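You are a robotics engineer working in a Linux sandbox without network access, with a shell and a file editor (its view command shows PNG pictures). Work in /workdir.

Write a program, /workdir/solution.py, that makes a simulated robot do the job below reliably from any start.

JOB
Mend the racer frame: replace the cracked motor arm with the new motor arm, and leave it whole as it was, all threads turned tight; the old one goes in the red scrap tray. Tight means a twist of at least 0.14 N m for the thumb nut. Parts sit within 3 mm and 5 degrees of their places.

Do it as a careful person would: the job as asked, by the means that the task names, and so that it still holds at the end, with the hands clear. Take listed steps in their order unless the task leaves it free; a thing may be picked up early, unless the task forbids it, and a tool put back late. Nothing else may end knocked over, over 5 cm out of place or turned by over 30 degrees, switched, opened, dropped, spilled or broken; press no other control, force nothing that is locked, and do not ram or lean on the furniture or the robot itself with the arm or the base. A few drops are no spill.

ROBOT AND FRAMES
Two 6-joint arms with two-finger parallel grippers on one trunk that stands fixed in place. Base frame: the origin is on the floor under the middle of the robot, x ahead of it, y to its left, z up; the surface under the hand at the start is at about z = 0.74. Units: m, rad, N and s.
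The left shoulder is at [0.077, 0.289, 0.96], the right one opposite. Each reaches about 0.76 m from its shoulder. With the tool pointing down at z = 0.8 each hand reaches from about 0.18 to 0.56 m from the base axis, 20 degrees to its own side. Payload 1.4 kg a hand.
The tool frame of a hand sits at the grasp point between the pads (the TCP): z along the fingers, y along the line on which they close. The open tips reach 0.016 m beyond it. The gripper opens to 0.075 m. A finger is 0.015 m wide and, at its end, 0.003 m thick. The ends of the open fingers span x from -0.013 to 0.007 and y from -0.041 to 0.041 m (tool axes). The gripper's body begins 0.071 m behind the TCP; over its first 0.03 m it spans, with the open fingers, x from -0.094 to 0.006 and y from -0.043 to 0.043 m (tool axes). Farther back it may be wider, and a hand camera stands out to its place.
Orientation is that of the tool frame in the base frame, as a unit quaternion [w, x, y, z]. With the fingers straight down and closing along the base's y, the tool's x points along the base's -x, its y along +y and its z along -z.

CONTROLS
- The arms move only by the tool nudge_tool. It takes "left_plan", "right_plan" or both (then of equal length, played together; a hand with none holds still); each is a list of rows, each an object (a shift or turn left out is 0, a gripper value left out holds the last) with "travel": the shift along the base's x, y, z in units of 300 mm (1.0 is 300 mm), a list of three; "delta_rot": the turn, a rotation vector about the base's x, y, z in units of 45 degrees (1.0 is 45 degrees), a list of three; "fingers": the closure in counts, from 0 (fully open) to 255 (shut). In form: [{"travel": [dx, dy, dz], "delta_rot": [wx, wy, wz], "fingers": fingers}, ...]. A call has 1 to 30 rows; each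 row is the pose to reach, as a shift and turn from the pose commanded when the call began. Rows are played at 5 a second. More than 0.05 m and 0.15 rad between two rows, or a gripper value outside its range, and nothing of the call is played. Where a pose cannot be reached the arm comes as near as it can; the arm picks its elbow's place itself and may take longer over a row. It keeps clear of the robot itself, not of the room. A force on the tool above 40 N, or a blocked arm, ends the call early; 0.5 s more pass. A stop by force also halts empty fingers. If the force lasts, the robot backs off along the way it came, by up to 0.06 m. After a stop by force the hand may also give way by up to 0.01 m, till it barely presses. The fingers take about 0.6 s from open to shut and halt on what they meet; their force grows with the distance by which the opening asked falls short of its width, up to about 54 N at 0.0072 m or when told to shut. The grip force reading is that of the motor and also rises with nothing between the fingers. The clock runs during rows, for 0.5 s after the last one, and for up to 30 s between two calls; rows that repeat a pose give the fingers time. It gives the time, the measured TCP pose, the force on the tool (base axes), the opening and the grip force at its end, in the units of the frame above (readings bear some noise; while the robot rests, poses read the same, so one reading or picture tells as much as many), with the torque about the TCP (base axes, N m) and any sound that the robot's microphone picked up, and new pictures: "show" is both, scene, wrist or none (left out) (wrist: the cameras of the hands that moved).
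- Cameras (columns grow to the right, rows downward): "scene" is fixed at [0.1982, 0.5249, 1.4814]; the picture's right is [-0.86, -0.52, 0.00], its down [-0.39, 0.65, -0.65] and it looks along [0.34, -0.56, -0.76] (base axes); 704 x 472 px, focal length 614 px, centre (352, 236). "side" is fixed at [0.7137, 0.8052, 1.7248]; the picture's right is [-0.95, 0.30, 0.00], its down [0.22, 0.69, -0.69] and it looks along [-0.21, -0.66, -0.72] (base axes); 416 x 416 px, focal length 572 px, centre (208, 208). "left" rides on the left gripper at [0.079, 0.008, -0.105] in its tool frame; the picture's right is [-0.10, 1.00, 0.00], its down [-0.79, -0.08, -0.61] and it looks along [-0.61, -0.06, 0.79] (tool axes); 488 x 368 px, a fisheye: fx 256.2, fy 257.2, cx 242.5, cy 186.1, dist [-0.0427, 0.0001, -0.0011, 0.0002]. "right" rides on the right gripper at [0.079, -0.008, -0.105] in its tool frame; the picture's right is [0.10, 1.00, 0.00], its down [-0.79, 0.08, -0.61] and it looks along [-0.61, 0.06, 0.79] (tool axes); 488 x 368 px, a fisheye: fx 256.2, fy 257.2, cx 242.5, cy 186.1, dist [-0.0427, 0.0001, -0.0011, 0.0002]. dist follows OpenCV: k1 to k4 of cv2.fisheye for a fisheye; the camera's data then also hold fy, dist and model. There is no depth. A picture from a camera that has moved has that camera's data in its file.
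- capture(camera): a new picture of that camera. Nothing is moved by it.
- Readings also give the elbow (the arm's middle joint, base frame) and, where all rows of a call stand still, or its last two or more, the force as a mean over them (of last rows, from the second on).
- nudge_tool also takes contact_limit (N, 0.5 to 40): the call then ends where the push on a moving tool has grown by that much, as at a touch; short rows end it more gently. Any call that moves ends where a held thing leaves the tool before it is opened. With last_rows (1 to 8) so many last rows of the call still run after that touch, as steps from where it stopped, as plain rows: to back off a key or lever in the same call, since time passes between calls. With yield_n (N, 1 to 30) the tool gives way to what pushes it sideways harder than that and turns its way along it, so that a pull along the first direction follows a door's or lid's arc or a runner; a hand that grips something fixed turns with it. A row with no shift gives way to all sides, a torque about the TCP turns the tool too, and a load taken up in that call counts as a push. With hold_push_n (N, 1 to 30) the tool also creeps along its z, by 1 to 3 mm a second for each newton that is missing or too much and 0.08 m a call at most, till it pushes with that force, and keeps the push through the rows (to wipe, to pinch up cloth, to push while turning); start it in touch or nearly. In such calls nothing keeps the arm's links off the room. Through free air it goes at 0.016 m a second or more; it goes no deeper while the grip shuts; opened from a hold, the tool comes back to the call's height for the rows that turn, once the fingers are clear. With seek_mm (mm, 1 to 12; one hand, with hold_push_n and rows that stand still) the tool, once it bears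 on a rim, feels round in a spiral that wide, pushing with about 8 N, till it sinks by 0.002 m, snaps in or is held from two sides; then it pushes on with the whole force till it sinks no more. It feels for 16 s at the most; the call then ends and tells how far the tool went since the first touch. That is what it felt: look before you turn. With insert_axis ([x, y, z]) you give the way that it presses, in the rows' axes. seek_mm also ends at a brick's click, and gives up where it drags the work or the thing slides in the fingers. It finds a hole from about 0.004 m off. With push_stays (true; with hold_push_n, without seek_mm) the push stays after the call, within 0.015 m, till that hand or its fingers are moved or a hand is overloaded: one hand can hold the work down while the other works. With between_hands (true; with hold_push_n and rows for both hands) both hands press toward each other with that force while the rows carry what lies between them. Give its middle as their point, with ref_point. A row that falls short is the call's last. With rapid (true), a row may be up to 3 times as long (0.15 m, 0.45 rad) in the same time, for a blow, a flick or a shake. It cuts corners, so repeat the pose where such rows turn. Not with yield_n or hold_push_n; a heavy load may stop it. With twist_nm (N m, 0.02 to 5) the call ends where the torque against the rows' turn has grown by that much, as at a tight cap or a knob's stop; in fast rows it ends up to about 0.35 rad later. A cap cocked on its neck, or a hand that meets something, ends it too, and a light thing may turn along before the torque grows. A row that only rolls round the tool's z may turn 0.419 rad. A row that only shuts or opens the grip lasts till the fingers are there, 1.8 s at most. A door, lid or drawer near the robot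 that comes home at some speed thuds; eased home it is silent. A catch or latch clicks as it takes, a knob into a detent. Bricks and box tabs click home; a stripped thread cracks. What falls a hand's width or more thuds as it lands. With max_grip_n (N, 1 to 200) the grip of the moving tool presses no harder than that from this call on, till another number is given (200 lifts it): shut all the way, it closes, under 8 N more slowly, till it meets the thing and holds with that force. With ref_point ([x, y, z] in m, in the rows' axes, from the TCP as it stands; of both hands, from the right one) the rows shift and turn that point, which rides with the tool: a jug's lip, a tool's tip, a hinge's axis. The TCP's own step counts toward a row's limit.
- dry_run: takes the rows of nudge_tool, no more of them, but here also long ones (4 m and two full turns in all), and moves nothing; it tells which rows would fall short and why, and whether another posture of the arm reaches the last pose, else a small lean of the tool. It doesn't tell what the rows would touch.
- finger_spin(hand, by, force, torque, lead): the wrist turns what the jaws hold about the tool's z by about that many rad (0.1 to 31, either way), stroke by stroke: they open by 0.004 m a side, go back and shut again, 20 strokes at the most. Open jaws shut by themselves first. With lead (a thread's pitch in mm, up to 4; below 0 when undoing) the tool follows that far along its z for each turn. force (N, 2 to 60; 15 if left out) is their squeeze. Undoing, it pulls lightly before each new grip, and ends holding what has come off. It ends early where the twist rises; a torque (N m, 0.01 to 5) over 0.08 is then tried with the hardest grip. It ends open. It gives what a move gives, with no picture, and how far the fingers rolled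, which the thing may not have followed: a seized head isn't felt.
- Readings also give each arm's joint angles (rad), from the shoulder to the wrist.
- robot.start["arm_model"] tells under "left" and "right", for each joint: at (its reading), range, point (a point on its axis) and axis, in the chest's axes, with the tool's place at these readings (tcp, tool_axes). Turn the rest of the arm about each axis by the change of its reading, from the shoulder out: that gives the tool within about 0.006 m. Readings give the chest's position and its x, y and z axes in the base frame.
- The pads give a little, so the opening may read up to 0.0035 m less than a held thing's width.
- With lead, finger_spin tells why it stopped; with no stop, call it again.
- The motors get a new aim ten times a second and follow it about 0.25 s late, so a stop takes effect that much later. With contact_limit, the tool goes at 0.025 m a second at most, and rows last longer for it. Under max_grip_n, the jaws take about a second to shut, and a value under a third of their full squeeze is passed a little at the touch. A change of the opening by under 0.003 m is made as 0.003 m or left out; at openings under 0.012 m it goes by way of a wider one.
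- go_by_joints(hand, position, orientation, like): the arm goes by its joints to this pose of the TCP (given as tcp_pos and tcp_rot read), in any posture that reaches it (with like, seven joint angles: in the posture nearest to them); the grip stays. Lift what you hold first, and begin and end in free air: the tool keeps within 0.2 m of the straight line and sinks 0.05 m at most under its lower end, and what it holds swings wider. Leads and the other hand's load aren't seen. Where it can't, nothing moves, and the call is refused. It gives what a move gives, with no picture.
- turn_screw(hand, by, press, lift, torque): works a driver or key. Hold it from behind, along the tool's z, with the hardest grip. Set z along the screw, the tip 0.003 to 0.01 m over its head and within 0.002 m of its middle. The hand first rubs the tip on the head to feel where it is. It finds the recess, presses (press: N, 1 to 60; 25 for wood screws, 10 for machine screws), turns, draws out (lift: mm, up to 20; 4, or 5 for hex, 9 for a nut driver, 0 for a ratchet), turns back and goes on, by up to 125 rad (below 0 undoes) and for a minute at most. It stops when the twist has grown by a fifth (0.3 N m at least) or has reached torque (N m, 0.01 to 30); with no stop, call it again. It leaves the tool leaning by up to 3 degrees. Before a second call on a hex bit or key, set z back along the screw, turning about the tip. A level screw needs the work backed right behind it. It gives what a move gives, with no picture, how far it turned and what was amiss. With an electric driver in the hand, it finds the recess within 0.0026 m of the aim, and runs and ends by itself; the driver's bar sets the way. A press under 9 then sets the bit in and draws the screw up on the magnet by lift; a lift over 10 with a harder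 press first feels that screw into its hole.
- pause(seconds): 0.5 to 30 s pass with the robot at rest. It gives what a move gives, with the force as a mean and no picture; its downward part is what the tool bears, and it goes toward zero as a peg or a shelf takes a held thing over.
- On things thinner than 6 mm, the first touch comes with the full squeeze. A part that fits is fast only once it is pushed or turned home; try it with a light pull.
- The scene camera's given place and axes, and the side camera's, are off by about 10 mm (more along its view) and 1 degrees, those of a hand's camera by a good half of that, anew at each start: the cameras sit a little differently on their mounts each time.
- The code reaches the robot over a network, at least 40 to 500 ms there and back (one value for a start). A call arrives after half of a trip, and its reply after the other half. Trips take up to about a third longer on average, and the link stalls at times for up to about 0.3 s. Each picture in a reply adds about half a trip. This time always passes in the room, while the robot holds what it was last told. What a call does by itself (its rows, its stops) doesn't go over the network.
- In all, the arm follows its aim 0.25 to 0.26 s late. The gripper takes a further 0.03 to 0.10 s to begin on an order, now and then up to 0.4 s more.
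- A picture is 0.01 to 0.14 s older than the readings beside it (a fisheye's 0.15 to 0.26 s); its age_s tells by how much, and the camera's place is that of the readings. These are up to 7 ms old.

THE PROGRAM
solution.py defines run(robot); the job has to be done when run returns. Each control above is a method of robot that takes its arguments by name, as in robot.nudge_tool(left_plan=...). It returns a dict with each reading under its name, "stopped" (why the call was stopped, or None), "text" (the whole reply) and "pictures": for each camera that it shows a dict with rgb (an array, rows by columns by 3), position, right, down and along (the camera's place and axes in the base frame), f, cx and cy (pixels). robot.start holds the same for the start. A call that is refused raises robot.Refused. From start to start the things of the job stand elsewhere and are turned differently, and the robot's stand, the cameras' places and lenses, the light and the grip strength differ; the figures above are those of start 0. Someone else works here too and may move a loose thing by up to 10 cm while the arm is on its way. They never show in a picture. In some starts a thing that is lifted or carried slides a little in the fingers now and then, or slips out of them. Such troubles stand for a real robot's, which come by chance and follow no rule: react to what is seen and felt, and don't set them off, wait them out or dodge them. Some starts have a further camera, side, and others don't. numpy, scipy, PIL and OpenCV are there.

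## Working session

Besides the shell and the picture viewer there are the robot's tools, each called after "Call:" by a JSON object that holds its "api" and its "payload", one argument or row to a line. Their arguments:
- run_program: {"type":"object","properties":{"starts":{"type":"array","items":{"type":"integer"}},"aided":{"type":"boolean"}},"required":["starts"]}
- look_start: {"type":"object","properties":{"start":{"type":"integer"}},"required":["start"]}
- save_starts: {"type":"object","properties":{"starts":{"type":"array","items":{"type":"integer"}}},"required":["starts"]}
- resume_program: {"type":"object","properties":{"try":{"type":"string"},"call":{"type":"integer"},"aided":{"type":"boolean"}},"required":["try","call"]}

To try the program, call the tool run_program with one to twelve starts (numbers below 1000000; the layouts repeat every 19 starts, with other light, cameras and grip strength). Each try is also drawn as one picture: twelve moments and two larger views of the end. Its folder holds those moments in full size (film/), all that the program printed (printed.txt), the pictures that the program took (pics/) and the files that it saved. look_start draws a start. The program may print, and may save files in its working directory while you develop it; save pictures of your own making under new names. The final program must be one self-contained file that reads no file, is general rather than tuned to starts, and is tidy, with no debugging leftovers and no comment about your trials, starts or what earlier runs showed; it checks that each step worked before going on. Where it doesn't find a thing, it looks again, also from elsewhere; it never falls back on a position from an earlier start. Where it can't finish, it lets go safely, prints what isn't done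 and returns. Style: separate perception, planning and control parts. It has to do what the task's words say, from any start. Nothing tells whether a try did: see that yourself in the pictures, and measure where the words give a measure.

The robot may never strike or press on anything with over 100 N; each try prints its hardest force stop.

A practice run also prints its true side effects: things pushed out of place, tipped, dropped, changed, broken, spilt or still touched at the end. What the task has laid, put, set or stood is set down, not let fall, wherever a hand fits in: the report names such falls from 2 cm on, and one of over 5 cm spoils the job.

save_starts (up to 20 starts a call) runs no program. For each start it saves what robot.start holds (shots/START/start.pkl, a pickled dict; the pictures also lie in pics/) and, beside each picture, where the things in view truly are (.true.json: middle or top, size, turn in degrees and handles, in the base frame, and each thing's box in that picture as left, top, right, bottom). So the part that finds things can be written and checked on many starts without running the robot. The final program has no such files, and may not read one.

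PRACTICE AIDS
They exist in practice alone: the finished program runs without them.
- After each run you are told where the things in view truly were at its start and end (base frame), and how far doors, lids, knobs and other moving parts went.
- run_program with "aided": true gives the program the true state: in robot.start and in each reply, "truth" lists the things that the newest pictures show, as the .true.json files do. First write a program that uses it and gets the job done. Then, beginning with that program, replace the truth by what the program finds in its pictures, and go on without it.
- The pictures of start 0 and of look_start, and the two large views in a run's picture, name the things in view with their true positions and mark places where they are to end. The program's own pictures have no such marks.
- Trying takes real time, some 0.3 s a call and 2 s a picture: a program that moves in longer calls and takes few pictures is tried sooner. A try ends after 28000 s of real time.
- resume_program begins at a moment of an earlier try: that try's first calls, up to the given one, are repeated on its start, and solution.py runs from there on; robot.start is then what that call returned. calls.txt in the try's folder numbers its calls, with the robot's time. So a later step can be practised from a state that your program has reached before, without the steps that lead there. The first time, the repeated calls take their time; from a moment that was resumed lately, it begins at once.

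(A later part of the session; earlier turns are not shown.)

```bash
cd /workdir/dev; cat plan.py hand.py
```

```text
TOOL_DOWN = np.diag([-1.0, 1.0, -1.0])
LEANS = np.array([10, 0, 20, -10, 30]) * DEG
FINGER_GAP = 9 * MM
JOINT_MARGIN = 0.06
LOW_OBSTACLES = 0.045
# Corners of the gripper's body and of the hand's camera, in the tool's frame.
HAND_CORNERS = np.array([(x, y, -71) for x in (-94, -44, 6) for y in (-43, 0, 43)]
                        + [(79 + x, y, -105 + z) for x in (-20, 20) for y in (-28, 0, 28) for z in (-20, 20)]) * MM


def grip_pose(lean):
    """The tool's pose in a level frame at its fingertips; it leans so that the tips point away from the camera."""
    axes = turn((0, -lean, 0)) @ TOOL_DOWN
    position = -axes @ (-0.5 * MM, 0, 10 * MM)
    position[2] = (16 * math.cos(lean) + 5.5 * abs(math.sin(lean))) * MM
    return pose(position, axes)


def opening_for(part):
    return part.kind.width * MM + 2 * FINGER_GAP


@dataclass
class Hold:
    """How an arm takes a part: the fingers' heading in the part's frame, and their lean."""

    arm: Arm
    part: Part
    heading: float
    lean: float

    @property
    def frame(self):
        return flat_pose(*np.array(self.part.kind.spot) * MM, self.heading)

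    @property
    def tool(self):
        return self.frame @ grip_pose(self.lean)


@dataclass
class Sweep:
    """The headings between which a leaning hand can turn about a stud."""

    lean: float
    low: float
    high: float


class Planner:
    """Chooses holds, strokes and parking places that the arms reach without touching anything else."""

    def __init__(self, bench):
        self.bench = bench

    @staticmethod
    def ease(arm, tool, rise=0.015):
        """How far the joints stay from their limits at a tool pose and a little above it; negative if out of reach."""
        joints, reached = arm.joints_for(tool)
        if not reached:
            return -1.0
        above, reached = arm.joints_for(raised(tool, rise), joints)
        return min(map(arm.chain.margin, (joints, above))) - JOINT_MARGIN if reached else -1.0

    def fits(self, tool, part):
        """Whether the open hand stays clear of all things but the part."""
        rings = np.array([finger_rings(opening_for(part), side, 0) for side in (-1, 1)])
        fingers = np.vstack([(rings[:, :-1] + share * np.diff(rings, axis=1)).reshape(-1, 3) for share in (0, 0.25, 0.5, 0.75)])
        points = carry(tool, np.vstack([fingers, HAND_CORNERS]))
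        for thing in self.bench.things:
            if thing is not part and thing is not self.bench.table:
                local = carry(inverse(thing.world), points)
                if any((local @ solid.planes[:, :3].T + solid.planes[:, 3]).max(1).min() < -1 * MM for solid in thing.shape):
                    return False
        return points[len(fingers):, 2].min() > TABLE_HEIGHT + 10 * MM

    def rate(self, hold, frames):
        """How well a hold serves with its part at the best of some poses; negative if it doesn't."""
        rated = sorted(((self.ease(hold.arm, frame @ hold.tool), k) for k, frame in enumerate(frames)), reverse=True)
        return next((ease for ease, k in rated if ease > 0 and self.fits(frames[k] @ hold.tool, hold.part)), -1.0)

    def hold(self, part, arms, frame, goals=(), leans=LEANS):
        """The best hold for a part at a pose that also serves at one of the goals, or None."""
        headings = (0, math.pi) if part.kind.symmetry else np.arange(-180, 180, 20) * DEG
        for arm in arms:
            best, best_worth = None, -math.inf
            for hold in (Hold(arm, part, heading, lean) for lean in leans for heading in headings):
                ease = self.rate(hold, [frame])
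                if ease > 0 and len(goals):
                    ease = min(ease, self.rate(hold, goals))
                worth = min(ease, 0.25) - 0.2 * abs(hold.lean - LEANS[0]) - 0.02 * abs(wrap(yaw_of(frame) + hold.heading))
                if ease > 0 and worth > best_worth:
                    best, best_worth = hold, worth
            if best:
                return best
        return None

    def sweep(self, arm, seat):
        """The longest stroke about a stud, with no more lean than it takes."""
        headings = np.arange(-90, 91, 5) * DEG
        best = Sweep(0.0, 0.0, 0.0)
        for lean in np.arange(10, 36, 5) * DEG:
            tools = [flat_pose(*carry(seat, (0, 0, 7 * MM)), heading) @ grip_pose(lean) for heading in headings]
            steps = np.diff(np.r_[0, [self.ease(arm, tool, 0.006) > 0 for tool in tools], 0])
            for first, end in zip(np.flatnonzero(steps > 0), np.flatnonzero(steps < 0)):
                if headings[end - 1] - headings[first] > best.high - best.low + 12 * DEG:
                    best = Sweep(lean, headings[first], headings[end - 1])
        return best

    def parking(self, hold, room, acceptable=lambda frame: True):
        """A pose on bare table, near the racer, at which a held part can be set down; None if there is none."""
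        xs, ys, distances = room
        spots = np.stack(np.meshgrid(xs[::4], ys[::4], indexing="ij"), -1).reshape(-1, 2)
        spine = np.array([(x * MM, 0, 0) for x in hold.part.kind.spine])
        corners = carry(hold.tool, HAND_CORNERS)
        footprint = np.vstack([spine, corners[corners[:, 2] < LOW_OBSTACLES]])
        options = []
        for heading in np.arange(-90, 91, 30) * DEG:
            places = spots[:, None] + carry(flat_pose(0, 0, 0, heading - hold.heading), footprint)[:, :2]
            cells = np.round((places - WORK_AREA[0]) / CELL).astype(int)
            free = distances[tuple(np.clip(cells, 0, np.array(distances.shape) - 1).T)]
            free = free[:len(spine)].min(0) * (free.min(0) > 0.012)
            away = np.linalg.norm(places[:, :len(spine)].mean(1) - self.bench.jig.world[:2, 3], axis=1)
            costs = away - 4 * np.minimum(free, 0.055) + 0.03 * abs(heading)
            options += [(cost, *spot, heading) for cost, spot in zip(costs[free > 0.036], spots[free > 0.036])]
        for _, x, y, heading in sorted(options):
            frame = flat_pose(x, y, TABLE_HEIGHT, heading - hold.heading)
            near = np.linalg.norm(frame[:2, 3] - hold.arm.chain.points[0, :2]) < 0.48
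            if near and self.rate(hold, [frame]) > 0.12 and acceptable(frame):
                return frame
        return None


FULL_OPENING = 0.075
TRAVEL_HEIGHT = TABLE_HEIGHT + 0.08
# How far each joint's command must lead the joint before friction lets it follow, in rad.
DEAD_BAND = np.array([5, 15, 11, 12, 8, 7]) * 1e-3


class Setback(Exception):
    """Something went wrong that trying again may mend."""


def between(start, goal, step, angle=0.1):
    """Poses from one pose to another in steps that slow down at the end."""
    twist = twist_between(start, goal, start[:3, 3])
    count = max(1, math.ceil(max(np.linalg.norm(twist[:3]) / step, np.linalg.norm(twist[3:]) / angle)))
    shares = np.arange(1, count + 1) / count
    if count > 1:
        shares = np.r_[shares[:-1], 1 - 0.4 / count, 1 - 0.12 / count, 1]
    return [nudged(start, twist * share, start[:3, 3]) for share in shares]


class Hand:
    """Commands one arm, and keeps track of the pose that it was last told to take."""

    def __init__(self, robot, bench, side):
        self.robot, self.bench, self.side, self.arm = robot, bench, side, bench.arms[side]
        self.reply, self.aim_joints, self.hold = robot.start, self.arm.joints, None
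        self.resting = self.squeezing = False

    def _plan(self, rows):
        """Rows of joint angles and openings as the robot takes them, with long ones cut in pieces."""
        tool_at, last, plan = self.arm.chain.tool_at, self.aim_joints, []
        for joints, opening in rows:
            twist = twist_between(tool_at(last), tool_at(joints), tool_at(last)[:3, 3])
            count = max(1, math.ceil(max(np.linalg.norm(twist[:3]) / 0.046, np.linalg.norm(twist[3:]) / 0.147)))
            plan += [(last + (joints - last) * k / count, opening) for k in range(1, count + 1)]
            last = joints
        return plan

    def _row(self, joints, opening):
        aim = self.arm.chain.tool_at(self.aim_joints)
        twist = twist_between(aim, self.arm.chain.tool_at(joints), aim[:3, 3])
        row = {"travel": (twist[:3] / 0.3).tolist(), "delta_rot": (twist[3:] / (45 * DEG)).tolist()}
        if opening is not None:
            row["fingers"] = int(round(255 * (1 - min(1.0, opening / FULL_OPENING))))
        return row

    def play(self, rows, show="wrist", **options):
        """Command a list of (joint angles, opening or None) rows, and take a picture at the end."""
        rows, self.resting = self._plan(rows), False
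        while rows:
            batch, rows = rows[:30], rows[30:]
            if batch[-1][1] is not None:
                self.squeezing = batch[-1][1] == 0
            self.reply = self.robot.nudge_tool(**{self.side + "_plan": [self._row(*row) for row in batch]},
                                               show="none" if rows else show, **options)
            self.arm.note(self.reply)
            self.aim_joints = self.arm.joints if self.reply["stopped"] else batch[-1][0]
            if self.side in self.reply.get("pictures", {}):
                self.bench.views[self.side] = View(self.reply["pictures"][self.side])
            if self.hold and self.arm.opening < 0.6 * self.hold.part.kind.width * MM:
                part, self.hold = self.hold.part, None
                part.attach(None)
                part.placed = False
                raise Setback(f"the {part.kind.name} slipped out of the fingers")
            if self.reply["stopped"]:
                raise Setback(f"the {self.side} arm was stopped: {self.reply['stopped']}")

    def rows_along(self, poses, opening=None):
        """Rows through true tool poses, each joint led by its dead band in the way it is going."""
        rows, last = [], self.arm.joints
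        for goal in poses:
            joints = self.arm.joints_for(goal, last)[0]
            rows.append((self.arm.chain.within(joints + DEAD_BAND * np.clip((joints - last) / 0.002, -1, 1)), opening))
            last = joints
        return rows + rows[-1:]

    def glide(self, goal, step=0.01, opening=None):
        self.play(self.rows_along(between(self.arm.world, goal, step), opening))

    def bringing(self, frame):
        """The tool pose that brings the held part to a pose."""
        return frame @ inverse(self.hold.part.state)

    def lowest(self, tool):
        """The height of the fingertips or of the lowest point of the load, at a tool pose."""
        points = [(0, 0, 0.016)]
        if self.hold:
            points += list(carry(inverse(self.arm.world), self.hold.part.spine()))
        return carry(tool, points)[:, 2].min()

    def above(self, tool):
        return raised(tool, max(0.0, TRAVEL_HEIGHT - self.lowest(tool)))

    def travel(self, goal, opening=None):
        """Go up to a safe height and across, the way the joints turn, to above a pose."""
        if self.squeezing and not self.hold:
            self.open(self.arm.opening + 2 * FINGER_GAP)
        start, end = self.above(self.arm.world), self.above(goal)
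        first, last = self.arm.joints_for(start, self.arm.joints)[0], self.arm.joints_for(end)[0]
        count = math.ceil(np.abs(last - first).max() / 0.1) + 1
        shares = (1 - np.cos(np.arange(1, count) / count * math.pi)) / 4 + np.arange(1, count) / count / 2
        across = [self.above(self.arm.world_at(first + (last - first) * share)) for share in shares]
        rise = between(self.arm.world, start, 0.015)
        rows = self.rows_along(rise + across + [end])
        self.play([(joints, opening if k >= len(rise) else None) for k, (joints, _) in enumerate(rows)])

    def steer(self, goal):
        """One small correction toward a pose: each joint is pushed on by what it still lacks."""
        miss = self.arm.joints_for(goal, self.arm.joints)[0] - self.arm.joints
        way = np.sign(miss) * (np.abs(miss) > 0.0008)
        lead = self.aim_joints - self.arm.joints
        lead = np.where(way, way * np.clip(way * lead, 0.25 * DEAD_BAND, 3 * DEAD_BAND), 0.8 * lead)
        self.play([(self.arm.chain.within(self.arm.joints + lead + 0.85 * miss), None)] * 2)

    def open(self, opening):
        """Stop pushing, then open the fingers."""
        self.hold = None
        self.play([(self.arm.joints, None)] * 2 + [(self.arm.joints, opening)] * 4)

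    def shut(self, force):
        self.play([(self.aim_joints, 0.0)] * 7, max_grip_n=force)
```

```bash
cd /workdir/dev; cat skills.py job.py
```

```text
GRIP_FORCE = 40
HOME = 2.8 * MM
REST_PLACES = {"left": (0.26, 0.37), "right": (0.26, -0.37)}
LOOKOUTS = [(0.40, 0.12), (0.36, 0.36), (0.26, 0.2), (0.40, -0.15), (0.28, -0.3)]
LOOKOUT_HEIGHT = TABLE_HEIGHT + 0.16


def offsets(frame, goal, points):
    """How far some points of a frame lie from their goals: sideways at the worst, and upward on average."""
    gaps = carry(frame, points) - carry(goal, points)
    return np.linalg.norm(gaps[:, :2], axis=1).max(), gaps[:, 2].mean()


class Handler:
    """Finds parts, picks them up, and sets them down or fits them, under the eye of the hand's camera."""

    def __init__(self, robot):
        self.robot, self.bench = robot, Bench(robot.start)
        self.planner = Planner(self.bench)
        self.hands = {side: Hand(robot, self.bench, side) for side in self.bench.arms}

    def refresh(self):
        for name in self.bench.fixed_cameras:
            self.bench.views[name] = View(self.robot.capture(camera=name)["pictures"][name])

    def rest(self, hand):
        if not hand.resting:
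            hand.travel(pose((*REST_PLACES[hand.side], LOOKOUT_HEIGHT)) @ grip_pose(LEANS[0]))
            hand.resting = True

    def engage(self, side):
        """The hand of this side, with the other one out of its way."""
        for hand in self.hands.values():
            if hand.side != side:
                self.rest(hand)
        return self.hands[side]

    def holder(self):
        return next((hand for hand in self.hands.values() if hand.hold), None)

    def look_at(self, spot, height, target=None):
        """Bring a hand's camera over a spot. Gives the hand, and whether the target shows where it is expected."""
        hand = self.holder() or self.engage("left" if spot[1] > -0.03 else "right")
        x, y = spot[:2] - hand.arm.chain.points[0, :2]
        hand.travel(flat_pose(spot[0], spot[1], height, math.atan2(y, x)) @ grip_pose(20 * DEG))
        return hand, self.bench.observe(hand.side, target)

    def seek(self, part, hand=None):
        """Find a part on the table: in the pictures at hand first, then from one lookout after another."""
        bench, rejected = self.bench, []
        lookouts = sorted(LOOKOUTS, key=lambda spot: np.linalg.norm(spot - part.world[:2, 3]))
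        for lookout in [None, *lookouts]:
            part.placed = False
            if lookout:
                hand, _ = self.look_at(lookout, LOOKOUT_HEIGHT)
            self.refresh()
            names = bench.fixed_cameras + ([hand.side] if hand else [])
            score, frame = max((bench.search(name, part, rejected) for name in names), key=lambda found: found[0])
            if score < 0.25:
                continue
            hand, _ = self.look_at(carry(frame, np.array(part.kind.spot) * MM), TRAVEL_HEIGHT)
            if bench.pinpoint(hand.side, part, frame):
                return
            rejected.append(frame[:2, 3])
        raise Setback(f"the {part.kind.name} is nowhere to be seen")

    def check(self, hand, part):
        """Measure a part in the hand's newest picture; if it has gone from its place, find it and start over."""
        if self.bench.observe(hand.side, part):
            return
        if part.parent is None:
            self.seek(part, hand)
        else:
            self.bench.register(hand.side)
        raise Setback(f"the {part.kind.name} was not where it was expected")

    def align(self, hand, target, goal, gaps, sideways, vertical, tries=12):
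        """Correct the tool toward goal() until gaps() are within tolerance. Gives whether they came to be."""
        for _ in range(tries):
            across, up = gaps()
            if across < sideways and abs(up) < vertical:
                return True
            hand.steer(goal())
            self.check(hand, target)
        return False

    def close_in(self, hand, part, tool):
        """Bring the open fingers down around a part, to the tool pose that tool() gives."""
        def gaps(height):
            across, up = offsets(hand.arm.world, raised(tool(), height), [(x, 0, 0.016) for x in (-0.02, 0.02)])
            return across, up - np.clip(up, 0, part.kind.leeway * MM)

        clear = (part.kind.height - part.kind.spot[2] + 10) * MM
        hand.travel(tool(), opening_for(part))
        self.check(hand, part)
        hand.glide(raised(tool(), clear))
        self.check(hand, part)
        self.align(hand, part, lambda: raised(tool(), clear), partial(gaps, clear), 2.5 * MM, 6 * MM)
        hand.glide(tool(), 0.005)
        self.check(hand, part)
        self.align(hand, part, tool, partial(gaps, 0), 1.5 * MM, 1.3 * MM, 6)
        across, up = gaps(0)
        if across > 3.5 * MM or abs(up) > 2.5 * MM:
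            raise Setback(f"the fingers did not get around the {part.kind.name}")

    def take_hold(self, hand, hold):
        """Note that the shut fingers hold a part: centred between them and square to their pads."""
        part, forced = hold.part, [1, 3, 5]
        if abs(hand.arm.opening - part.kind.width * MM) > 3 * MM:
            raise Setback(f"the fingers did not shut on the {part.kind.name}")
        part.attach(hand.arm)
        part.loosen(spread((0.7, 20, 0.5), (10, 1, 20)), hold.frame)
        slip = twist_between(np.eye(4), grip_pose(hold.lean) @ part.state @ hold.frame, np.zeros(3))
        slope = self.bench.belief.rows(part, adjoint(inverse(hold.frame)))
        self.bench.belief.impose(slope[forced], -slip[forced], (0.3 * MM, 0.7 * DEG, 0.5 * DEG))
        hand.hold = hold

    def draw_out(self, hand, rise):
        """Raise the held part off the racer in small steps. If the racer comes along, set it back and give False."""
        bench, part = self.bench, hand.hold.part
        start = inverse(bench.body.world) @ hand.arm.world
        for _ in range(10):
            risen = hand.arm.world[2, 3] - (bench.body.world @ start)[2, 3]
            if risen > rise:
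                return True
            hand.steer(raised(bench.body.world @ start, max(risen, 0) + 5 * MM))
            bench.body.loosen(flat_spread(0.4, 0.4))
            if bench.racer_lift(hand.side, carry(part.world, part.holes().mean(0))) > 2 * MM:
                break
            self.check(hand, bench.body)
        hand.glide(raised(bench.body.world @ start, -1 * MM), 0.002)
        bench.body.loosen(flat_spread(0.7, 0.7))
        return False

    def pick(self, hold):
        hand, part = self.engage(hold.arm.side), hold.part
        self.close_in(hand, part, lambda: part.world @ hold.tool)
        seat = part.state if part.parent is self.bench.body else None
        hand.shut(GRIP_FORCE)
        self.take_hold(hand, hold)
        self.bench.observe(hand.side)
        if seat is not None and not self.draw_out(hand, (part.kind.depth + 1) * MM):
            self.let_go(hand, seat, self.bench.body)
            raise Setback(f"the {part.kind.name} clings to the racer")
        hand.glide(raised(hand.arm.world, 15 * MM), 0.005)
        self.bench.observe(hand.side)
        return hand

    def fetch(self, part, goals=(), leans=LEANS, sides=("left", "right")):
        """Get a part into a hand so that it can be put at one of the goals, if need be by way of a better place."""
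        if self.holder():
            return self.holder()
        if not part.placed:
            self.seek(part)
        arms = [self.bench.arms[side] for side in sides]
        hold = self.planner.hold(part, arms, part.world, goals, leans)
        if hold:
            return self.pick(hold)
        hold = self.planner.hold(part, self.bench.arms.values(), part.world)
        if not hold:
            raise Setback(f"the {part.kind.name} cannot be reached")
        self.park(self.pick(hold), lambda frame: self.planner.hold(part, arms, frame, goals, leans))
        return self.fetch(part, goals, leans, sides)

    def let_go(self, hand, frame, parent=None):
        """Open the fingers and rise. The part is then expected at a pose in the room, or in its parent."""
        part = hand.hold.part
        hand.open(opening_for(part))
        part.put(frame, flat_spread(3, 3) if parent is None else flat_spread(0.7, 0.7), parent)
        hand.glide(raised(hand.arm.world, (part.kind.height + 12) * MM), 0.006)
        self.check(hand, part)

    def set_down(self, hand, place, target=None):
        """Set the held part down on a level surface, at the pose that place() gives."""
        part = hand.hold.part
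        hand.travel(hand.bringing(place()))
        self.check(hand, target)
        for height in (12 * MM, -7 * MM, -15 * MM):
            hand.glide(hand.bringing(raised(place(), height)), 0.01 if height > 0 else 0.004)
            self.check(hand, target)
            if height < 0 and offsets(part.world, raised(place(), height), part.holes())[1] > 3.5 * MM:
                break
        surface = place()[2, 3]
        part.bear_on(self.bench.table, surface - TABLE_HEIGHT, np.array([part.kind.spot[0] * MM, 0, 0]), 1 * MM)
        self.let_go(hand, levelled(part.world, surface))

    def park(self, hand, acceptable=lambda frame: True):
        """Set the held part down on a bare spot of the table."""
        self.refresh()
        room = self.bench.room([hand.side, *self.bench.fixed_cameras], hand.hold.part)
        frame = self.planner.parking(hand.hold, room, acceptable)
        if frame is None:
            raise Setback(f"there is no room to set the {hand.hold.part.kind.name} down")
        self.set_down(hand, lambda: frame)

    def offer(self, hand, seat):
        """Line the held part up over a seat on the racer, and lower it as far as it goes. Gives what is left of the way."""
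        part, body = hand.hold.part, self.bench.body
        poised = (part.kind.depth + 3) * MM

        def tool(height):
            return hand.bringing(raised(body.world @ seat, height))

        def gaps(height):
            return offsets(part.world, raised(body.world @ seat, height), part.holes())

        if gaps(0)[0] > 10 * MM:
            hand.travel(tool(0))
            self.check(hand, body)
        for height, step in ((poised + 8 * MM, 0.008), (poised, 0.003)):
            hand.glide(tool(height), step)
            self.check(hand, body)
        self.align(hand, body, partial(tool, poised), partial(gaps, poised), 0.65 * MM, 2.2 * MM)
        stalls, lowest = 0, gaps(0)[1]
        while stalls < (1 if part.kind.depth and lowest < HOME else 4) and lowest > -4 * MM:
            hand.steer(tool(lowest - 3 * MM))
            self.check(hand, body)
            up = gaps(0)[1]
            stalls, lowest = 0 if up < lowest - 0.6 * MM else stalls + 1, min(up, lowest)
        return gaps(0)


RUNNING_GRIP, TIGHTENING_GRIP, HARDEST_GRIP = 22, 45, 200
TIGHT_TWIST, LEAST_TWIST = 0.3, 0.21
SAFE_TURNS = THREAD_TURNS - 0.35
TURNING_OPENING = (NUT.width + 12) * MM


def spaced(start, end, step=0.135):
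    return np.linspace(start, end, math.ceil(abs(end - start) / step) + 1)


class NutDriver:
    """Works one thumb nut with the left hand's fingers, stroke by stroke about its stud."""

    def __init__(self, handler, nut, seat):
        self.handler, self.bench, self.nut, self.seat = handler, handler.bench, nut, seat
        self.hand, self.turns, self.sweep = handler.hands["left"], 0.0, None

    def prepare(self):
        self.handler.engage(self.hand.side)
        if not self.hand.hold:
            self.sweep = self.handler.planner.sweep(self.hand.arm, self.bench.body.world @ self.seat)

    @property
    def turns_per_stroke(self):
        return (self.sweep.high - self.sweep.low) / (2 * math.pi)

    @property
    def height(self):
        """How far the nut is seen to stand above its seat."""
        return self.nut.state[2, 3] - self.seat[2, 3]

    def tool(self, heading, rise=0.0):
        return flat_pose(*carry(self.nut.world, np.array(NUT.spot) * MM + (0, 0, rise)), heading) @ grip_pose(self.sweep.lean)

    def arc(self, start, end, opening, rise=0.0):
        return self.hand.rows_along([self.tool(heading, rise) for heading in spaced(start, end)[1:]], opening)

    def stroke(self, start, end, force, show="none"):
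        """Shut the fingers and turn the nut from one heading to another."""
        self.hand.play([(self.hand.aim_joints, 0.0)] * 5 + self.arc(start, end, 0.0, -0.5 * MM), show, max_grip_n=force)
        if abs(self.hand.arm.opening - NUT.width * MM) > 3 * MM:
            raise Setback("the fingers did not shut on the thumb nut")
        turns = (end - start) / (2 * math.pi)
        self.turns += turns
        height = np.clip(self.height + turns * THREAD_PITCH, 0, THREAD_TURNS * THREAD_PITCH)
        self.nut.state = raised(self.nut.state, height - self.height)
        self.nut.loosen(spread((0.05, 0.05, 0.3), 0))
        self.bench.body.loosen(flat_spread(0.5, 0.5))

    def swing_back(self, start, end):
        """Open the fingers and turn them back for the next stroke."""
        self.hand.play([(self.hand.aim_joints, TURNING_OPENING)] * 2 + self.arc(start, end, TURNING_OPENING))
        self.handler.check(self.hand, self.nut)
        self.handler.align(self.hand, self.nut, partial(self.tool, end),
                           lambda: offsets(self.hand.arm.world, self.tool(end), [(0, 0, 0.016)]), 2 * MM, 2.2 * MM, 4)

    def hold(self, heading):
        """Take the gripped nut for free of its thread."""
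        self.handler.take_hold(self.hand, Hold(self.hand.arm, self.nut, heading - yaw_of(self.nut.world), self.sweep.lean))

    def leave_on_stud(self, height):
        self.hand.hold = None
        self.nut.put(raised(self.seat, height), spread(0.2, 0), self.bench.body)

    def unscrew(self):
        """Turn the nut off its stud; the hand holds it afterwards."""
        self.prepare()
        low = self.sweep.low
        self.handler.close_in(self.hand, self.nut, partial(self.tool, low))
        for _ in range(math.ceil(2 * THREAD_TURNS / self.turns_per_stroke)):
            if abs(self.height / THREAD_PITCH - self.turns) > 1:
                self.turns = self.height / THREAD_PITCH
            safe = SAFE_TURNS - self.turns
            share = safe / math.ceil(safe / self.turns_per_stroke) if safe > 0.02 else self.turns_per_stroke
            high = low + share * 2 * math.pi
            self.stroke(low, high, HARDEST_GRIP if self.turns < 1 else GRIP_FORCE, "none" if safe > 0.02 else "wrist")
            if safe <= 0.02:
                height = self.height
                self.hold(high)
                self.bench.observe(self.hand.side)
                if self.handler.draw_out(self.hand, 4 * MM):
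                    return
                self.leave_on_stud(height)
            self.swing_back(high, low)
        raise Setback("the thumb nut does not come off")

    def start_on_thread(self):
        """Set the nut on its stud and turn it. It has taken the thread once it stays in line against a sideways push."""
        hand = self.handler.fetch(self.nut, leans=[self.sweep.lean], sides=[self.hand.side])
        body, top = self.bench.body, THREAD_TURNS * THREAD_PITCH
        headings = spaced(self.sweep.high - 5 * DEG, self.sweep.low)
        seats = [self.seat @ flat_pose(0, 0, top, heading - hand.hold.heading - yaw_of(body.world)) for heading in headings]
        for _ in range(6):
            across, up = self.handler.offer(hand, seats[0])
            if across > 1 * MM:
                continue
            tools = [hand.bringing(raised(body.world @ seat, up - 3 * MM)) for seat in seats]
            hand.play(hand.rows_along(tools + [raised(tools[-1], 3 * MM) @ pose((0, 4 * MM, 0))] * 2))
            self.bench.observe(hand.side)
            across, rise = offsets(self.nut.world, raised(body.world @ seats[-1], up), self.nut.holes())
            if across < 0.8 * MM and rise < 0.5 * MM:
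                self.turns = THREAD_TURNS - self.turns_per_stroke
                self.leave_on_stud(self.turns * THREAD_PITCH)
                hand.open(TURNING_OPENING)
                self.swing_back(self.sweep.low, self.sweep.high)
                return
            hand.play(hand.rows_along([raised(tool, 4 * MM) for tool in tools[::-1]]))
            self.handler.check(hand, body)
        raise Setback("the thumb nut does not take to its thread")

    def run_down(self):
        for _ in range(math.ceil(1.5 * THREAD_TURNS / self.turns_per_stroke)):
            if self.height < 0.3 * MM or (self.turns < self.turns_per_stroke and self.height < 1 * MM):
                return
            if self.height > (self.turns + 1.5) * THREAD_PITCH:
                break
            self.stroke(self.sweep.high, self.sweep.low, RUNNING_GRIP)
            self.swing_back(self.sweep.low, self.sweep.high)
        raise Setback("the thumb nut does not run down its thread")

    def tighten(self):
        """Turn in short steps until the wrist feels the nut tight, or the fingers slip at a twist that is enough."""
        hand, headings = self.hand, spaced(self.sweep.high, self.sweep.low, 12 * DEG)
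        hard_steps = 0
        for _ in range(math.ceil(2.5 / self.turns_per_stroke)):
            hand.shut(TIGHTENING_GRIP)
            for start, end in zip(headings, headings[1:]):
                rows = self.arc(start, end, 0.0)
                hand.play(rows + rows[-1:], "none")
                twist = hand.reply[hand.side + "_torque"][2]
                hard_steps += twist > LEAST_TWIST
                if twist > TIGHT_TWIST or hard_steps > 4:
                    self.turns = 0.0
                    hand.open(opening_for(self.nut))
                    return
            self.swing_back(headings[-1], headings[0])
        raise Setback("the thumb nut does not get tight")

    def screw_on(self):
        self.prepare()
        if self.nut.parent is self.bench.body:
            self.handler.close_in(self.hand, self.nut, partial(self.tool, self.sweep.high))
        else:
            self.start_on_thread()
        self.run_down()
        self.tighten()
        self.hand.glide(raised(self.hand.arm.world, 0.025), 0.006)
        self.handler.check(self.hand, self.nut)


class Repair:
    """The job's steps. Each may be begun again after a setback, and takes up where things stand."""

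    def __init__(self, robot):
        self.handler = Handler(robot)
        self.bench, self.cracked, self.seat = self.handler.bench, None, None
        self.drivers = [NutDriver(self.handler, nut, seat) for nut, seat in zip(self.bench.nuts, NUT_SEATS)]

    def steps(self):
        return [("finding the racer and its cracked arm", self.survey),
                *(("taking a thumb nut off", partial(self.remove_nut, driver)) for driver in self.drivers),
                ("taking the clamp plate off", self.remove_plate),
                ("putting the cracked arm in the scrap tray", self.scrap_cracked),
                ("fitting the new arm", lambda: self.fit(self.bench.spare, self.seat)),
                ("putting the clamp plate back", lambda: self.fit(self.bench.plate, PLATE_SEAT)),
                *(("screwing a thumb nut on", driver.screw_on) for driver in self.drivers),
                ("clearing the hands", self.clear)]

    def survey(self):
        bench = self.bench
        if not any(bench.find_racer(name) for name in [*bench.fixed_cameras, "left"]):
            raise Setback("the racer is not in view")
        for name in [*bench.fixed_cameras, "left"]:
            bench.register(name)
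        self.cracked = bench.find_cracked()
        if not self.cracked:
            raise Setback("the cracked arm is not in view")
        self.seat = ARM_SEATS[bench.fitted.index(self.cracked)]
        for part in (bench.spare, bench.tray):
            score, frame = max((bench.search(name, part) for name in bench.fixed_cameras), key=lambda found: found[0])
            if score > 0.35:
                part.put(frame, flat_spread(5, 5))

    def remove_nut(self, driver):
        if driver.nut.parent is self.bench.body:
            driver.unscrew()
        self.handler.park(self.handler.fetch(driver.nut))

    def remove_plate(self):
        self.handler.park(self.handler.fetch(self.bench.plate))

    def scrap_cracked(self):
        handler, tray = self.handler, self.bench.tray
        if not tray.placed:
            handler.seek(tray)
        places = [flat_pose(0, 0, TRAY_FLOOR, yaw * DEG) @ flat_pose(-70 * MM, 0, 0) for yaw in (0, 180, 15, -15, 195, 165)]
        hand = handler.fetch(self.cracked, [tray.world @ place for place in places], sides=("right", "left"))
        place = max(places, key=lambda place: min(0.1, handler.planner.rate(hand.hold, [tray.world @ place])))
        handler.set_down(hand, lambda: tray.world @ place, tray)

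    def fit(self, part, seat):
        body = self.bench.body
        hand = self.handler.fetch(part, [body.world @ seat])
        for _ in range(5):
            across, up = self.handler.offer(hand, seat)
            if across < 2 * MM and up < HOME:
                return self.handler.let_go(hand, seat, body)
        self.handler.park(hand)
        raise Setback(f"the {part.kind.name} did not go home")

    def clear(self):
        for hand in self.handler.hands.values():
            self.handler.rest(hand)


def run(robot):
    repair = Repair(robot)
    for name, step in repair.steps():
        for _ in range(6):
            try:
                step()
                break
            except Setback as setback:
                print(f"Setback in {name}: {setback}.")
        else:
            print(f"Not done: {name}.")
            return
```

```bash
cd /workdir/dev; cat dv.py dbg.py opt.py all.py ed.py; cat sv.py zv.py t22.py
```

```text
import pickle,glob,json,time,sys,os
np.set_printoptions(linewidth=220,suppress=True,precision=1)
U=np.array([MM,MM,MM,DEG,DEG,DEG])
def draw(B,name,sc=2,view=None):
    view=view or B.views[name]; bodies=B.things+B.covers(name)
    back=inverse(B.cameras[name].world); fr=np.array([back@b.world for b in bodies]); ol=Outline(view,[b.shape for b in bodies],fr,len(bodies))
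    im=cv2.resize((255*(view.rgb[:,:,::-1]/255)**0.8).astype(np.uint8),None,fx=sc,fy=sc,interpolation=cv2.INTER_CUBIC)
    if len(ol.points):
        f,cl=ol.match(fr,1.5); g=ol.gaps(fr,f)[0]
        for p,gg,c in zip(view.project(ol.seen(fr)),g,cl):
            x,y=np.round((p+.5)*sc-.5).astype(int); im[max(y,0):y+1+(sc>1),max(x,0):x+1+(sc>1)]=(0,255,255) if abs(gg)<1 and c>.3 else (0,0,255)
    return im
def names(B):
    n={B.jig:'jig',B.body:'body',B.plate:'plate',B.spare:'new',B.tray:'tray',B.table:'table'}
    n.update({p:'crk' if p.kind is CRACKED else 'a%d'%k for k,p in enumerate(B.fitted)}); n.update({p:'n%d'%k for k,p in enumerate(B.nuts)})
    return n
def sshow(B,S,ok):
    n=names(B); g=S.group
    s=('' if ok else '!')+('racer' if len(g)>1 else n.get(g[0],'?'))+' %d/%d'%(S.agreeing.sum(),S.expected.sum())
    if len(g)>1: s+=' ('+' '.join('%s %d/%d'%(n[b],a,e) for b,a,e in zip(g,S.agreeing,S.expected) if e and n[b] in ('n0','n1','new','plate','crk'))+')'
    return s
def fp(fr): return np.r_[fr[:3,3]/MM-(0,0,740),yaw_of(fr)/DEG,tilt_of(fr)/DEG]
def snap(rep):
    B=rep.bench; nodes=B.belief.nodes; ix=lambda n: None if n is None else nodes.index(n); H=rep.handler.hands
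    return dict(doubt=B.belief.doubt.copy(),nodes=[{k:(ix(v) if k=='parent' else v.name if k=='kind' else v) for k,v in n.__dict__.items() if k in ('state','parent','placed','kind','joints','pictured_joints','read','opening')} for n in nodes],
      hands={s:(h.aim_joints,h.resting,h.hold and (ix(h.hold.part),h.hold.heading,h.hold.lean)) for s,h in H.items()},cracked=ix(rep.cracked),seat=rep.seat,turns=[d.turns for d in rep.drivers],sweeps=[d.sweep and (d.sweep.lean,d.sweep.low,d.sweep.high) for d in rep.drivers],squeezing={s:h.squeezing for s,h in H.items()})
def unsnap(rep,S):
    B=rep.bench; nodes=B.belief.nodes; B.belief.doubt=S['doubt'].copy(); K={k.name:k for k in (ARM,CRACKED,NUT,PLATE,TRAY)}
    for n,d in zip(nodes,S['nodes']):
        for k,v in d.items(): setattr(n,k,(None if v is None else nodes[v]) if k=='parent' else K[v] if k=='kind' else v)
        if 'kind' in d: n.shape=n.kind.shape
    for s,(aim,r,hold) in S['hands'].items():
        h=rep.handler.hands[s]; h.aim_joints,h.resting=aim,r; h.hold=hold and Hold(h.arm,nodes[hold[0]],*hold[1:])
    rep.cracked=None if S['cracked'] is None else nodes[S['cracked']]; rep.seat=S['seat']
    for d,t in zip(rep.drivers,S.get('turns',(0,0))): d.turns=t
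    for d,t in zip(rep.drivers,S.get('sweeps',(None,None))): d.sweep=t and Sweep(*t)
    for s,q in S.get('squeezing',{}).items(): rep.handler.hands[s].squeezing=q
LOG=open('dbg.txt','w',buffering=1)
def dp(*a): print(*a,file=LOG)
class Rec:
    def __init__(s,r): s._r=r; s.start=r.start; s.Refused=r.Refused; s.n=0; s.last=r.start; s.pics={}
    def __getattr__(s,name):
        if name.startswith('_'): raise AttributeError(name)
        def f(**kw):
            o=getattr(s._r,name)(**kw); s.n+=1
            if 'clock' in o or 'truth' in o: s.last=o
            s.pics.update(o.get('pictures',{}))
            if o.get('stopped'): dp('   [%d] STOPPED'%s.n,o['stopped'])
            for l in o['text'].split('\n'):
                if l and not l.startswith(('left','right','chest','clock','taken')): dp('   [%d] >'%s.n,l[:300])
            return o
        return f
CENTRES={'motor arm':(69.5,0,17.5),'cracked motor arm':(69.5,0,17.5),'clamp plate':(0,0,10),'thumb nut':(0,0,8),'scrap tray':(0,0,14)}
def terr(R,part):
    c=carry(part.world,np.array(CENTRES[part.kind.name])*MM); T=[t for t in R.last.get('truth',[]) if t['name']==part.kind.name]
    if not T: return ''
    t=min(T,key=lambda t:np.linalg.norm(t['centre']-c))
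    return ' | %s true %s y%.0f t%.0f err %s'%(part.kind.name[:5],(np.array(t['centre'])*1000-(0,0,740)).round().astype(int),t['yaw'],t.get('tilt',0),(c-t['centre'])/MM)
def instrument(R,rep):
    B=rep.bench; os.makedirs('snaps',exist_ok=True)
    def wrap_(cls,name,post):
        old=getattr(cls,name)
        def f(self,*a,**k):
            r=old(self,*a,**k); post(self,r,*a,**k); return r
        setattr(cls,name,f)
    def pre(cls,*ns):
        for name in ns:
            def mk(old,name):
                def f(self,*a,**k):
                    dp('[%d] -- %s'%(R.n,name)); return old(self,*a,**k)
                return f
            setattr(cls,name,mk(getattr(cls,name),name))
    pre(Handler,'seek','close_in','take_hold','draw_out','let_go','set_down','park','offer','rest','look_at')
    pre(NutDriver,'start_on_thread','run_down','tighten')
    old_obs=Bench.observe
    LAST=[]
    wrap_(Sighting,'confirm',lambda s,r,*a,**k: LAST.append(sshow(B,s,r)))
    def obs(self,name,target=None):
        before=snap(rep); LAST.clear(); reaches=None; r=old_obs(self,name,target); load=self.load_of(name); A=self.arms[name]
        s='[%d] %s tip %s w%.1f F%s %s'%(R.n,'ok ' if r else 'BAD',fp(A.world@pose((0,0,0.016),TOOL_DOWN))[:4],A.opening/MM,np.array(R.last.get(name+'_force',[0])),' '.join(LAST))
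        if load: s+=' held %s'%fp(inverse(self.body.world)@raised(load.world,0.74))+terr(R,load)
        elif isinstance(target,Part): s+=(' h %.2f'%(target.state[2,3]/MM-33) if target.kind is NUT and target.parent else '')+terr(R,target)
        dp(s)
        P=dict(R.pics[name]); P['rgb']=cv2.imencode('.png',np.asarray(P['rgb']))[1]
        pickle.dump((before,snap(rep),name,None if target is None else self.belief.nodes.index(target),reaches,P,R.last.get('truth')),open('snaps/%04d.pkl'%R.n,'wb'))
        return r
    Bench.observe=obs
    wrap_(Bench,'search',lambda s,r,name,part,*a,**k: dp('    search',name,part.kind.name,'%.2f'%r[0],fp(r[1])))
    wrap_(Bench,'register',lambda s,r,name: dp('    register',name,r))
    wrap_(Planner,'hold',lambda s,r,*a,**k: dp('    hold',r and (r.arm.side,round(r.heading/DEG),round(r.lean/DEG))))
    wrap_(Planner,'sweep',lambda s,r,*a,**k: dp('    sweep',np.array([r.lean,r.low,r.high])/DEG))
    wrap_(Planner,'parking',lambda s,r,*a,**k: dp('    parking',None if r is None else fp(r)))
    wrap_(Bench,'racer_lift',lambda s,r,*a: dp('[%d] racer lift %.1f'%(R.n,r/MM),[(t['centre'],t.get('tilt')) for t in R.last.get('truth',[]) if t['name']=='racer body']))
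    wrap_(Handler,'offer',lambda s,r,*a: dp('    offer ->',np.array(r)/MM))
    wrap_(NutDriver,'stroke',lambda s,r,*a: dp('      turns %.2f'%s.turns))
    RAW=open('raw.pkl','wb')
    old_play=Hand.play
    def play(self,rows,show='wrist',**k):
        old_play(self,rows,show,**k)
        pickle.dump((R.n,self.side,self.aim_joints,self.arm.joints,{k:v for k,v in self.reply.items() if k not in('pictures','text')}),RAW); RAW.flush()
        if show=='none': dp('[%d]     T %s F %s w%.1f g%.0f'%(R.n,self.reply[self.side+'_torque'],self.reply[self.side+'_force'],self.arm.opening/MM,self.reply[self.side+'_gripper_force']))
    Hand.play=play
def run(robot):
    R=Rec(robot); first=0; S=None
    if robot.start['clock']>1:
        cands=[pickle.load(open(f,'rb')) for f in sorted(glob.glob('/workdir/runs/*/step*.pkl'),reverse=True)]
        S=[c for c in cands if c['clock']==robot.start['clock'] and c['pos']==robot.start['left_tcp_pos']][0]
        R.start=pickle.load(open(S['start'],'rb')); first=S['k']; R.n=S['n']
    else: pickle.dump(robot.start,open('start.pkl','wb'))
    R.pics.update(R.start['pictures'])
    rep=Repair(R); instrument(R,rep)
    if S: unsnap(rep,S['snap'])
    for k,(name,step) in list(enumerate(rep.steps()))[first:]:
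        if k>=globals().get('STOP',99): return
        for attempt in range(globals().get('TRIES',6)):
            if R.n and 'clock' in R.last: pickle.dump(dict(k=k,n=R.n,clock=R.last['clock'],pos=R.last['left_tcp_pos'],snap=snap(rep),start=S['start'] if S else os.path.abspath('start.pkl')),open('step%04d.pkl'%R.n,'wb'))
            dp('[%d] ==== STEP %d %s'%(R.n,k,name))
            try:
                step(); break
            except Setback as e:
                dp('[%d] SETBACK'%R.n,e); print('[%d] step %d:'%(R.n,k),e)
        else:
            print('NOT DONE',name); return
    print('done',R.n)
TRIES=3
for _f in ('geo','cam','kin','solids','shapes','belief','fit','find','arm','bench','plan','hand','skills','job','dv'): exec(compile(open(f'/workdir/dev/{_f}.py').read(),_f+'.py','exec'))
from mont import mont
def shot(n):
    st=pickle.load(open(f'/workdir/shots/{n}/start.pkl','rb'))
    th=[t for f in glob.glob(f'/workdir/shots/{n}/pics/*.true.json') for t in json.load(open(f))['things']]
    b=[t for t in th if t['name']=='racer body'][0]; a=[t for t in th if t['name']=='motor arm' and t['centre'][2]<0.77][0]; tr=[t for t in th if t['name']=='scrap tray'][0]
    return st,b,a,tr
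class Fake:
    Refused=Exception
    def __init__(s,start): s.start=start
_reps={}
def state(run,n,after=True):
    d=glob.glob(f'/workdir/runs/{run}*')[0]
    if d not in _reps:
        f=d+'/start.pkl'
        if not os.path.exists(f): f=pickle.load(open(sorted(glob.glob(d+'/step*.pkl'))[0],'rb'))['start']
        _reps[d]=Repair(Fake(pickle.load(open(f,'rb'))))
    rep=_reps[d]; b,a,name,t,reaches,P,truth=pickle.load(open(d+'/snaps/%04d.pkl'%n,'rb'))
    unsnap(rep,a if after else b); P['rgb']=cv2.imdecode(P['rgb'],1); B=rep.bench; B.views[name]=View(P)
    return rep,B,name,(None if t is None else B.belief.nodes[t]),reaches,truth
def sub(f,a,b,n=1):
    s=open(f).read(); assert s.count(a)>=1,(f,a); assert n==0 or s.count(a)==1,(f,a,'not unique'); open(f,'w').write(s.replace(a,b))
def redef(f,name,new,indent='    '):
    """replace a def (with decorators kept) by new text"""
    import re
    L=open(f).read().split('\n'); i=[k for k,l in enumerate(L) if l.startswith(indent+'def '+name+'(')]; assert len(i)==1,(f,name,i); i=i[0]; j=i+1
    while j<len(L) and (not L[j].strip() or L[j].startswith(indent+' ')): j+=1
    while not L[j-1].strip(): j-=1
    L[i:j]=new.strip('\n').split('\n') if new.strip() else []
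    if not new.strip() and not L[i].strip(): del L[i]
    open(f,'w').write('\n'.join(L))
exec(open('/workdir/dev/all.py').read())
ims=[]
for n in sys.argv[2:]:
    rep,B,name,*_=state(sys.argv[1],abs(int(n)),int(n)>0); im=draw(B,name,2 if len(sys.argv)<5 else 1); cv2.putText(im,n,(5,20),0,0.7,(255,255,255),2); ims.append(im)
c=2 if len(ims) in (2,4) else 3
while len(ims)%c and len(ims)>1: ims.append(ims[0]*0)
cv2.imwrite('/workdir/v/s.png',np.vstack([np.hstack(ims[i:i+c]) for i in range(0,len(ims),c)]))
exec(open('/workdir/dev/all.py').read())
# zv.py run n:part ... zoom on a part
ims=[]
for a in sys.argv[2:]:
    n,p=a.split(':'); rep,B,name,*_=state(sys.argv[1],abs(int(n)),int(n)>0); part={v:k for k,v in names(B).items()}[p]
    sc=7; im=draw(B,name,sc); c=B.views[name].project(carry(inverse(B.cameras[name].world)@part.world,(0,0,0.008)))
    x,y=(c*sc).astype(int); h=45*sc; im=cv2.copyMakeBorder(im,h,h,h,h,0)[y:y+2*h,x:x+2*h].copy(); cv2.putText(im,a,(5,20),0,0.7,(255,255,255),2); ims.append(im)
c=2 if len(ims) in (2,4) else 3
while len(ims)%c and len(ims)>1: ims.append(ims[0]*0)
cv2.imwrite('/workdir/v/s.png',np.vstack([np.hstack(ims[i:i+c]) for i in range(0,len(ims),c)]))
exec(open('/workdir/dev/all.py').read())
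for n in range(19):
    st,b,a,tr=shot(n); t0=time.time(); rep=Repair(Fake(st)); rep.survey(); B=rep.bench; P=rep.handler.planner; t1=time.time()
    s='%d jig %s new %s/%s tray %s'%(n,fp(B.jig.world)[[0,1,3]].round(),fp(B.spare.world)[3].round() if B.spare.placed else None,a['yaw'],(fp(B.tray.world)[:2]-np.array(tr['centre'][:2])*1000).round() if B.tray.placed else None)
    for seat in NUT_SEATS:
        w=P.sweep(B.arms['left'],B.body.world@seat); s+=' sw %s'%(np.array([w.lean,w.low,w.high])/DEG).round().astype(int)
    sh=lambda r: r and (r.arm.side[0],round(r.heading/DEG),round(r.lean/DEG))
    room=B.room(B.fixed_cameras,None)
    for nut in B.nuts:
        nut.placed=False; f=P.parking(Hold(B.arms['left'],nut,0,P.sweep(B.arms['left'],B.body.world@NUT_SEATS[B.nuts.index(nut)]).lean),B.room(B.fixed_cameras,None)); nut.put(f,spread(0,0)); s+=' n%s'%fp(f)[:2].round().astype(int)
    h=P.hold(B.plate,B.arms.values(),B.plate.world); s+=' plate %s'%(sh(h),)
    f=P.parking(h,B.room(B.fixed_cameras,B.plate)); B.plate.put(f,spread(0,0)); s+=' %s'%fp(f)[[0,1,3]].round().astype(int)
    places = [flat_pose(0, 0, TRAY_FLOOR, yaw * DEG) @ flat_pose(-70 * MM, 0, 0) for yaw in (0, 180, 15, -15, 195, 165)]
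    if B.tray.placed: s+=' crk %s'%(sh(P.hold(rep.cracked,[B.arms['right']],rep.cracked.world,[B.tray.world@p for p in places])),)
    rep.cracked.placed=False
    s+=' new %s'%(sh(P.hold(B.spare,B.arms.values(),B.spare.world,[B.body.world@rep.seat])),)
    print(s,'%.1f %.1f'%(t1-t0,time.time()-t1),flush=True)
    if n<6: cv2.imwrite(f'/workdir/v/room{n}.png',np.clip(room[2]*3000,0,255).astype(np.uint8)[::-1,::-1])
cv2.imwrite('/workdir/v/s.png',np.vstack([np.hstack([cv2.imread(f'/workdir/v/room{i*3+j}.png') for j in range(3)]) for i in range(2)]))
```

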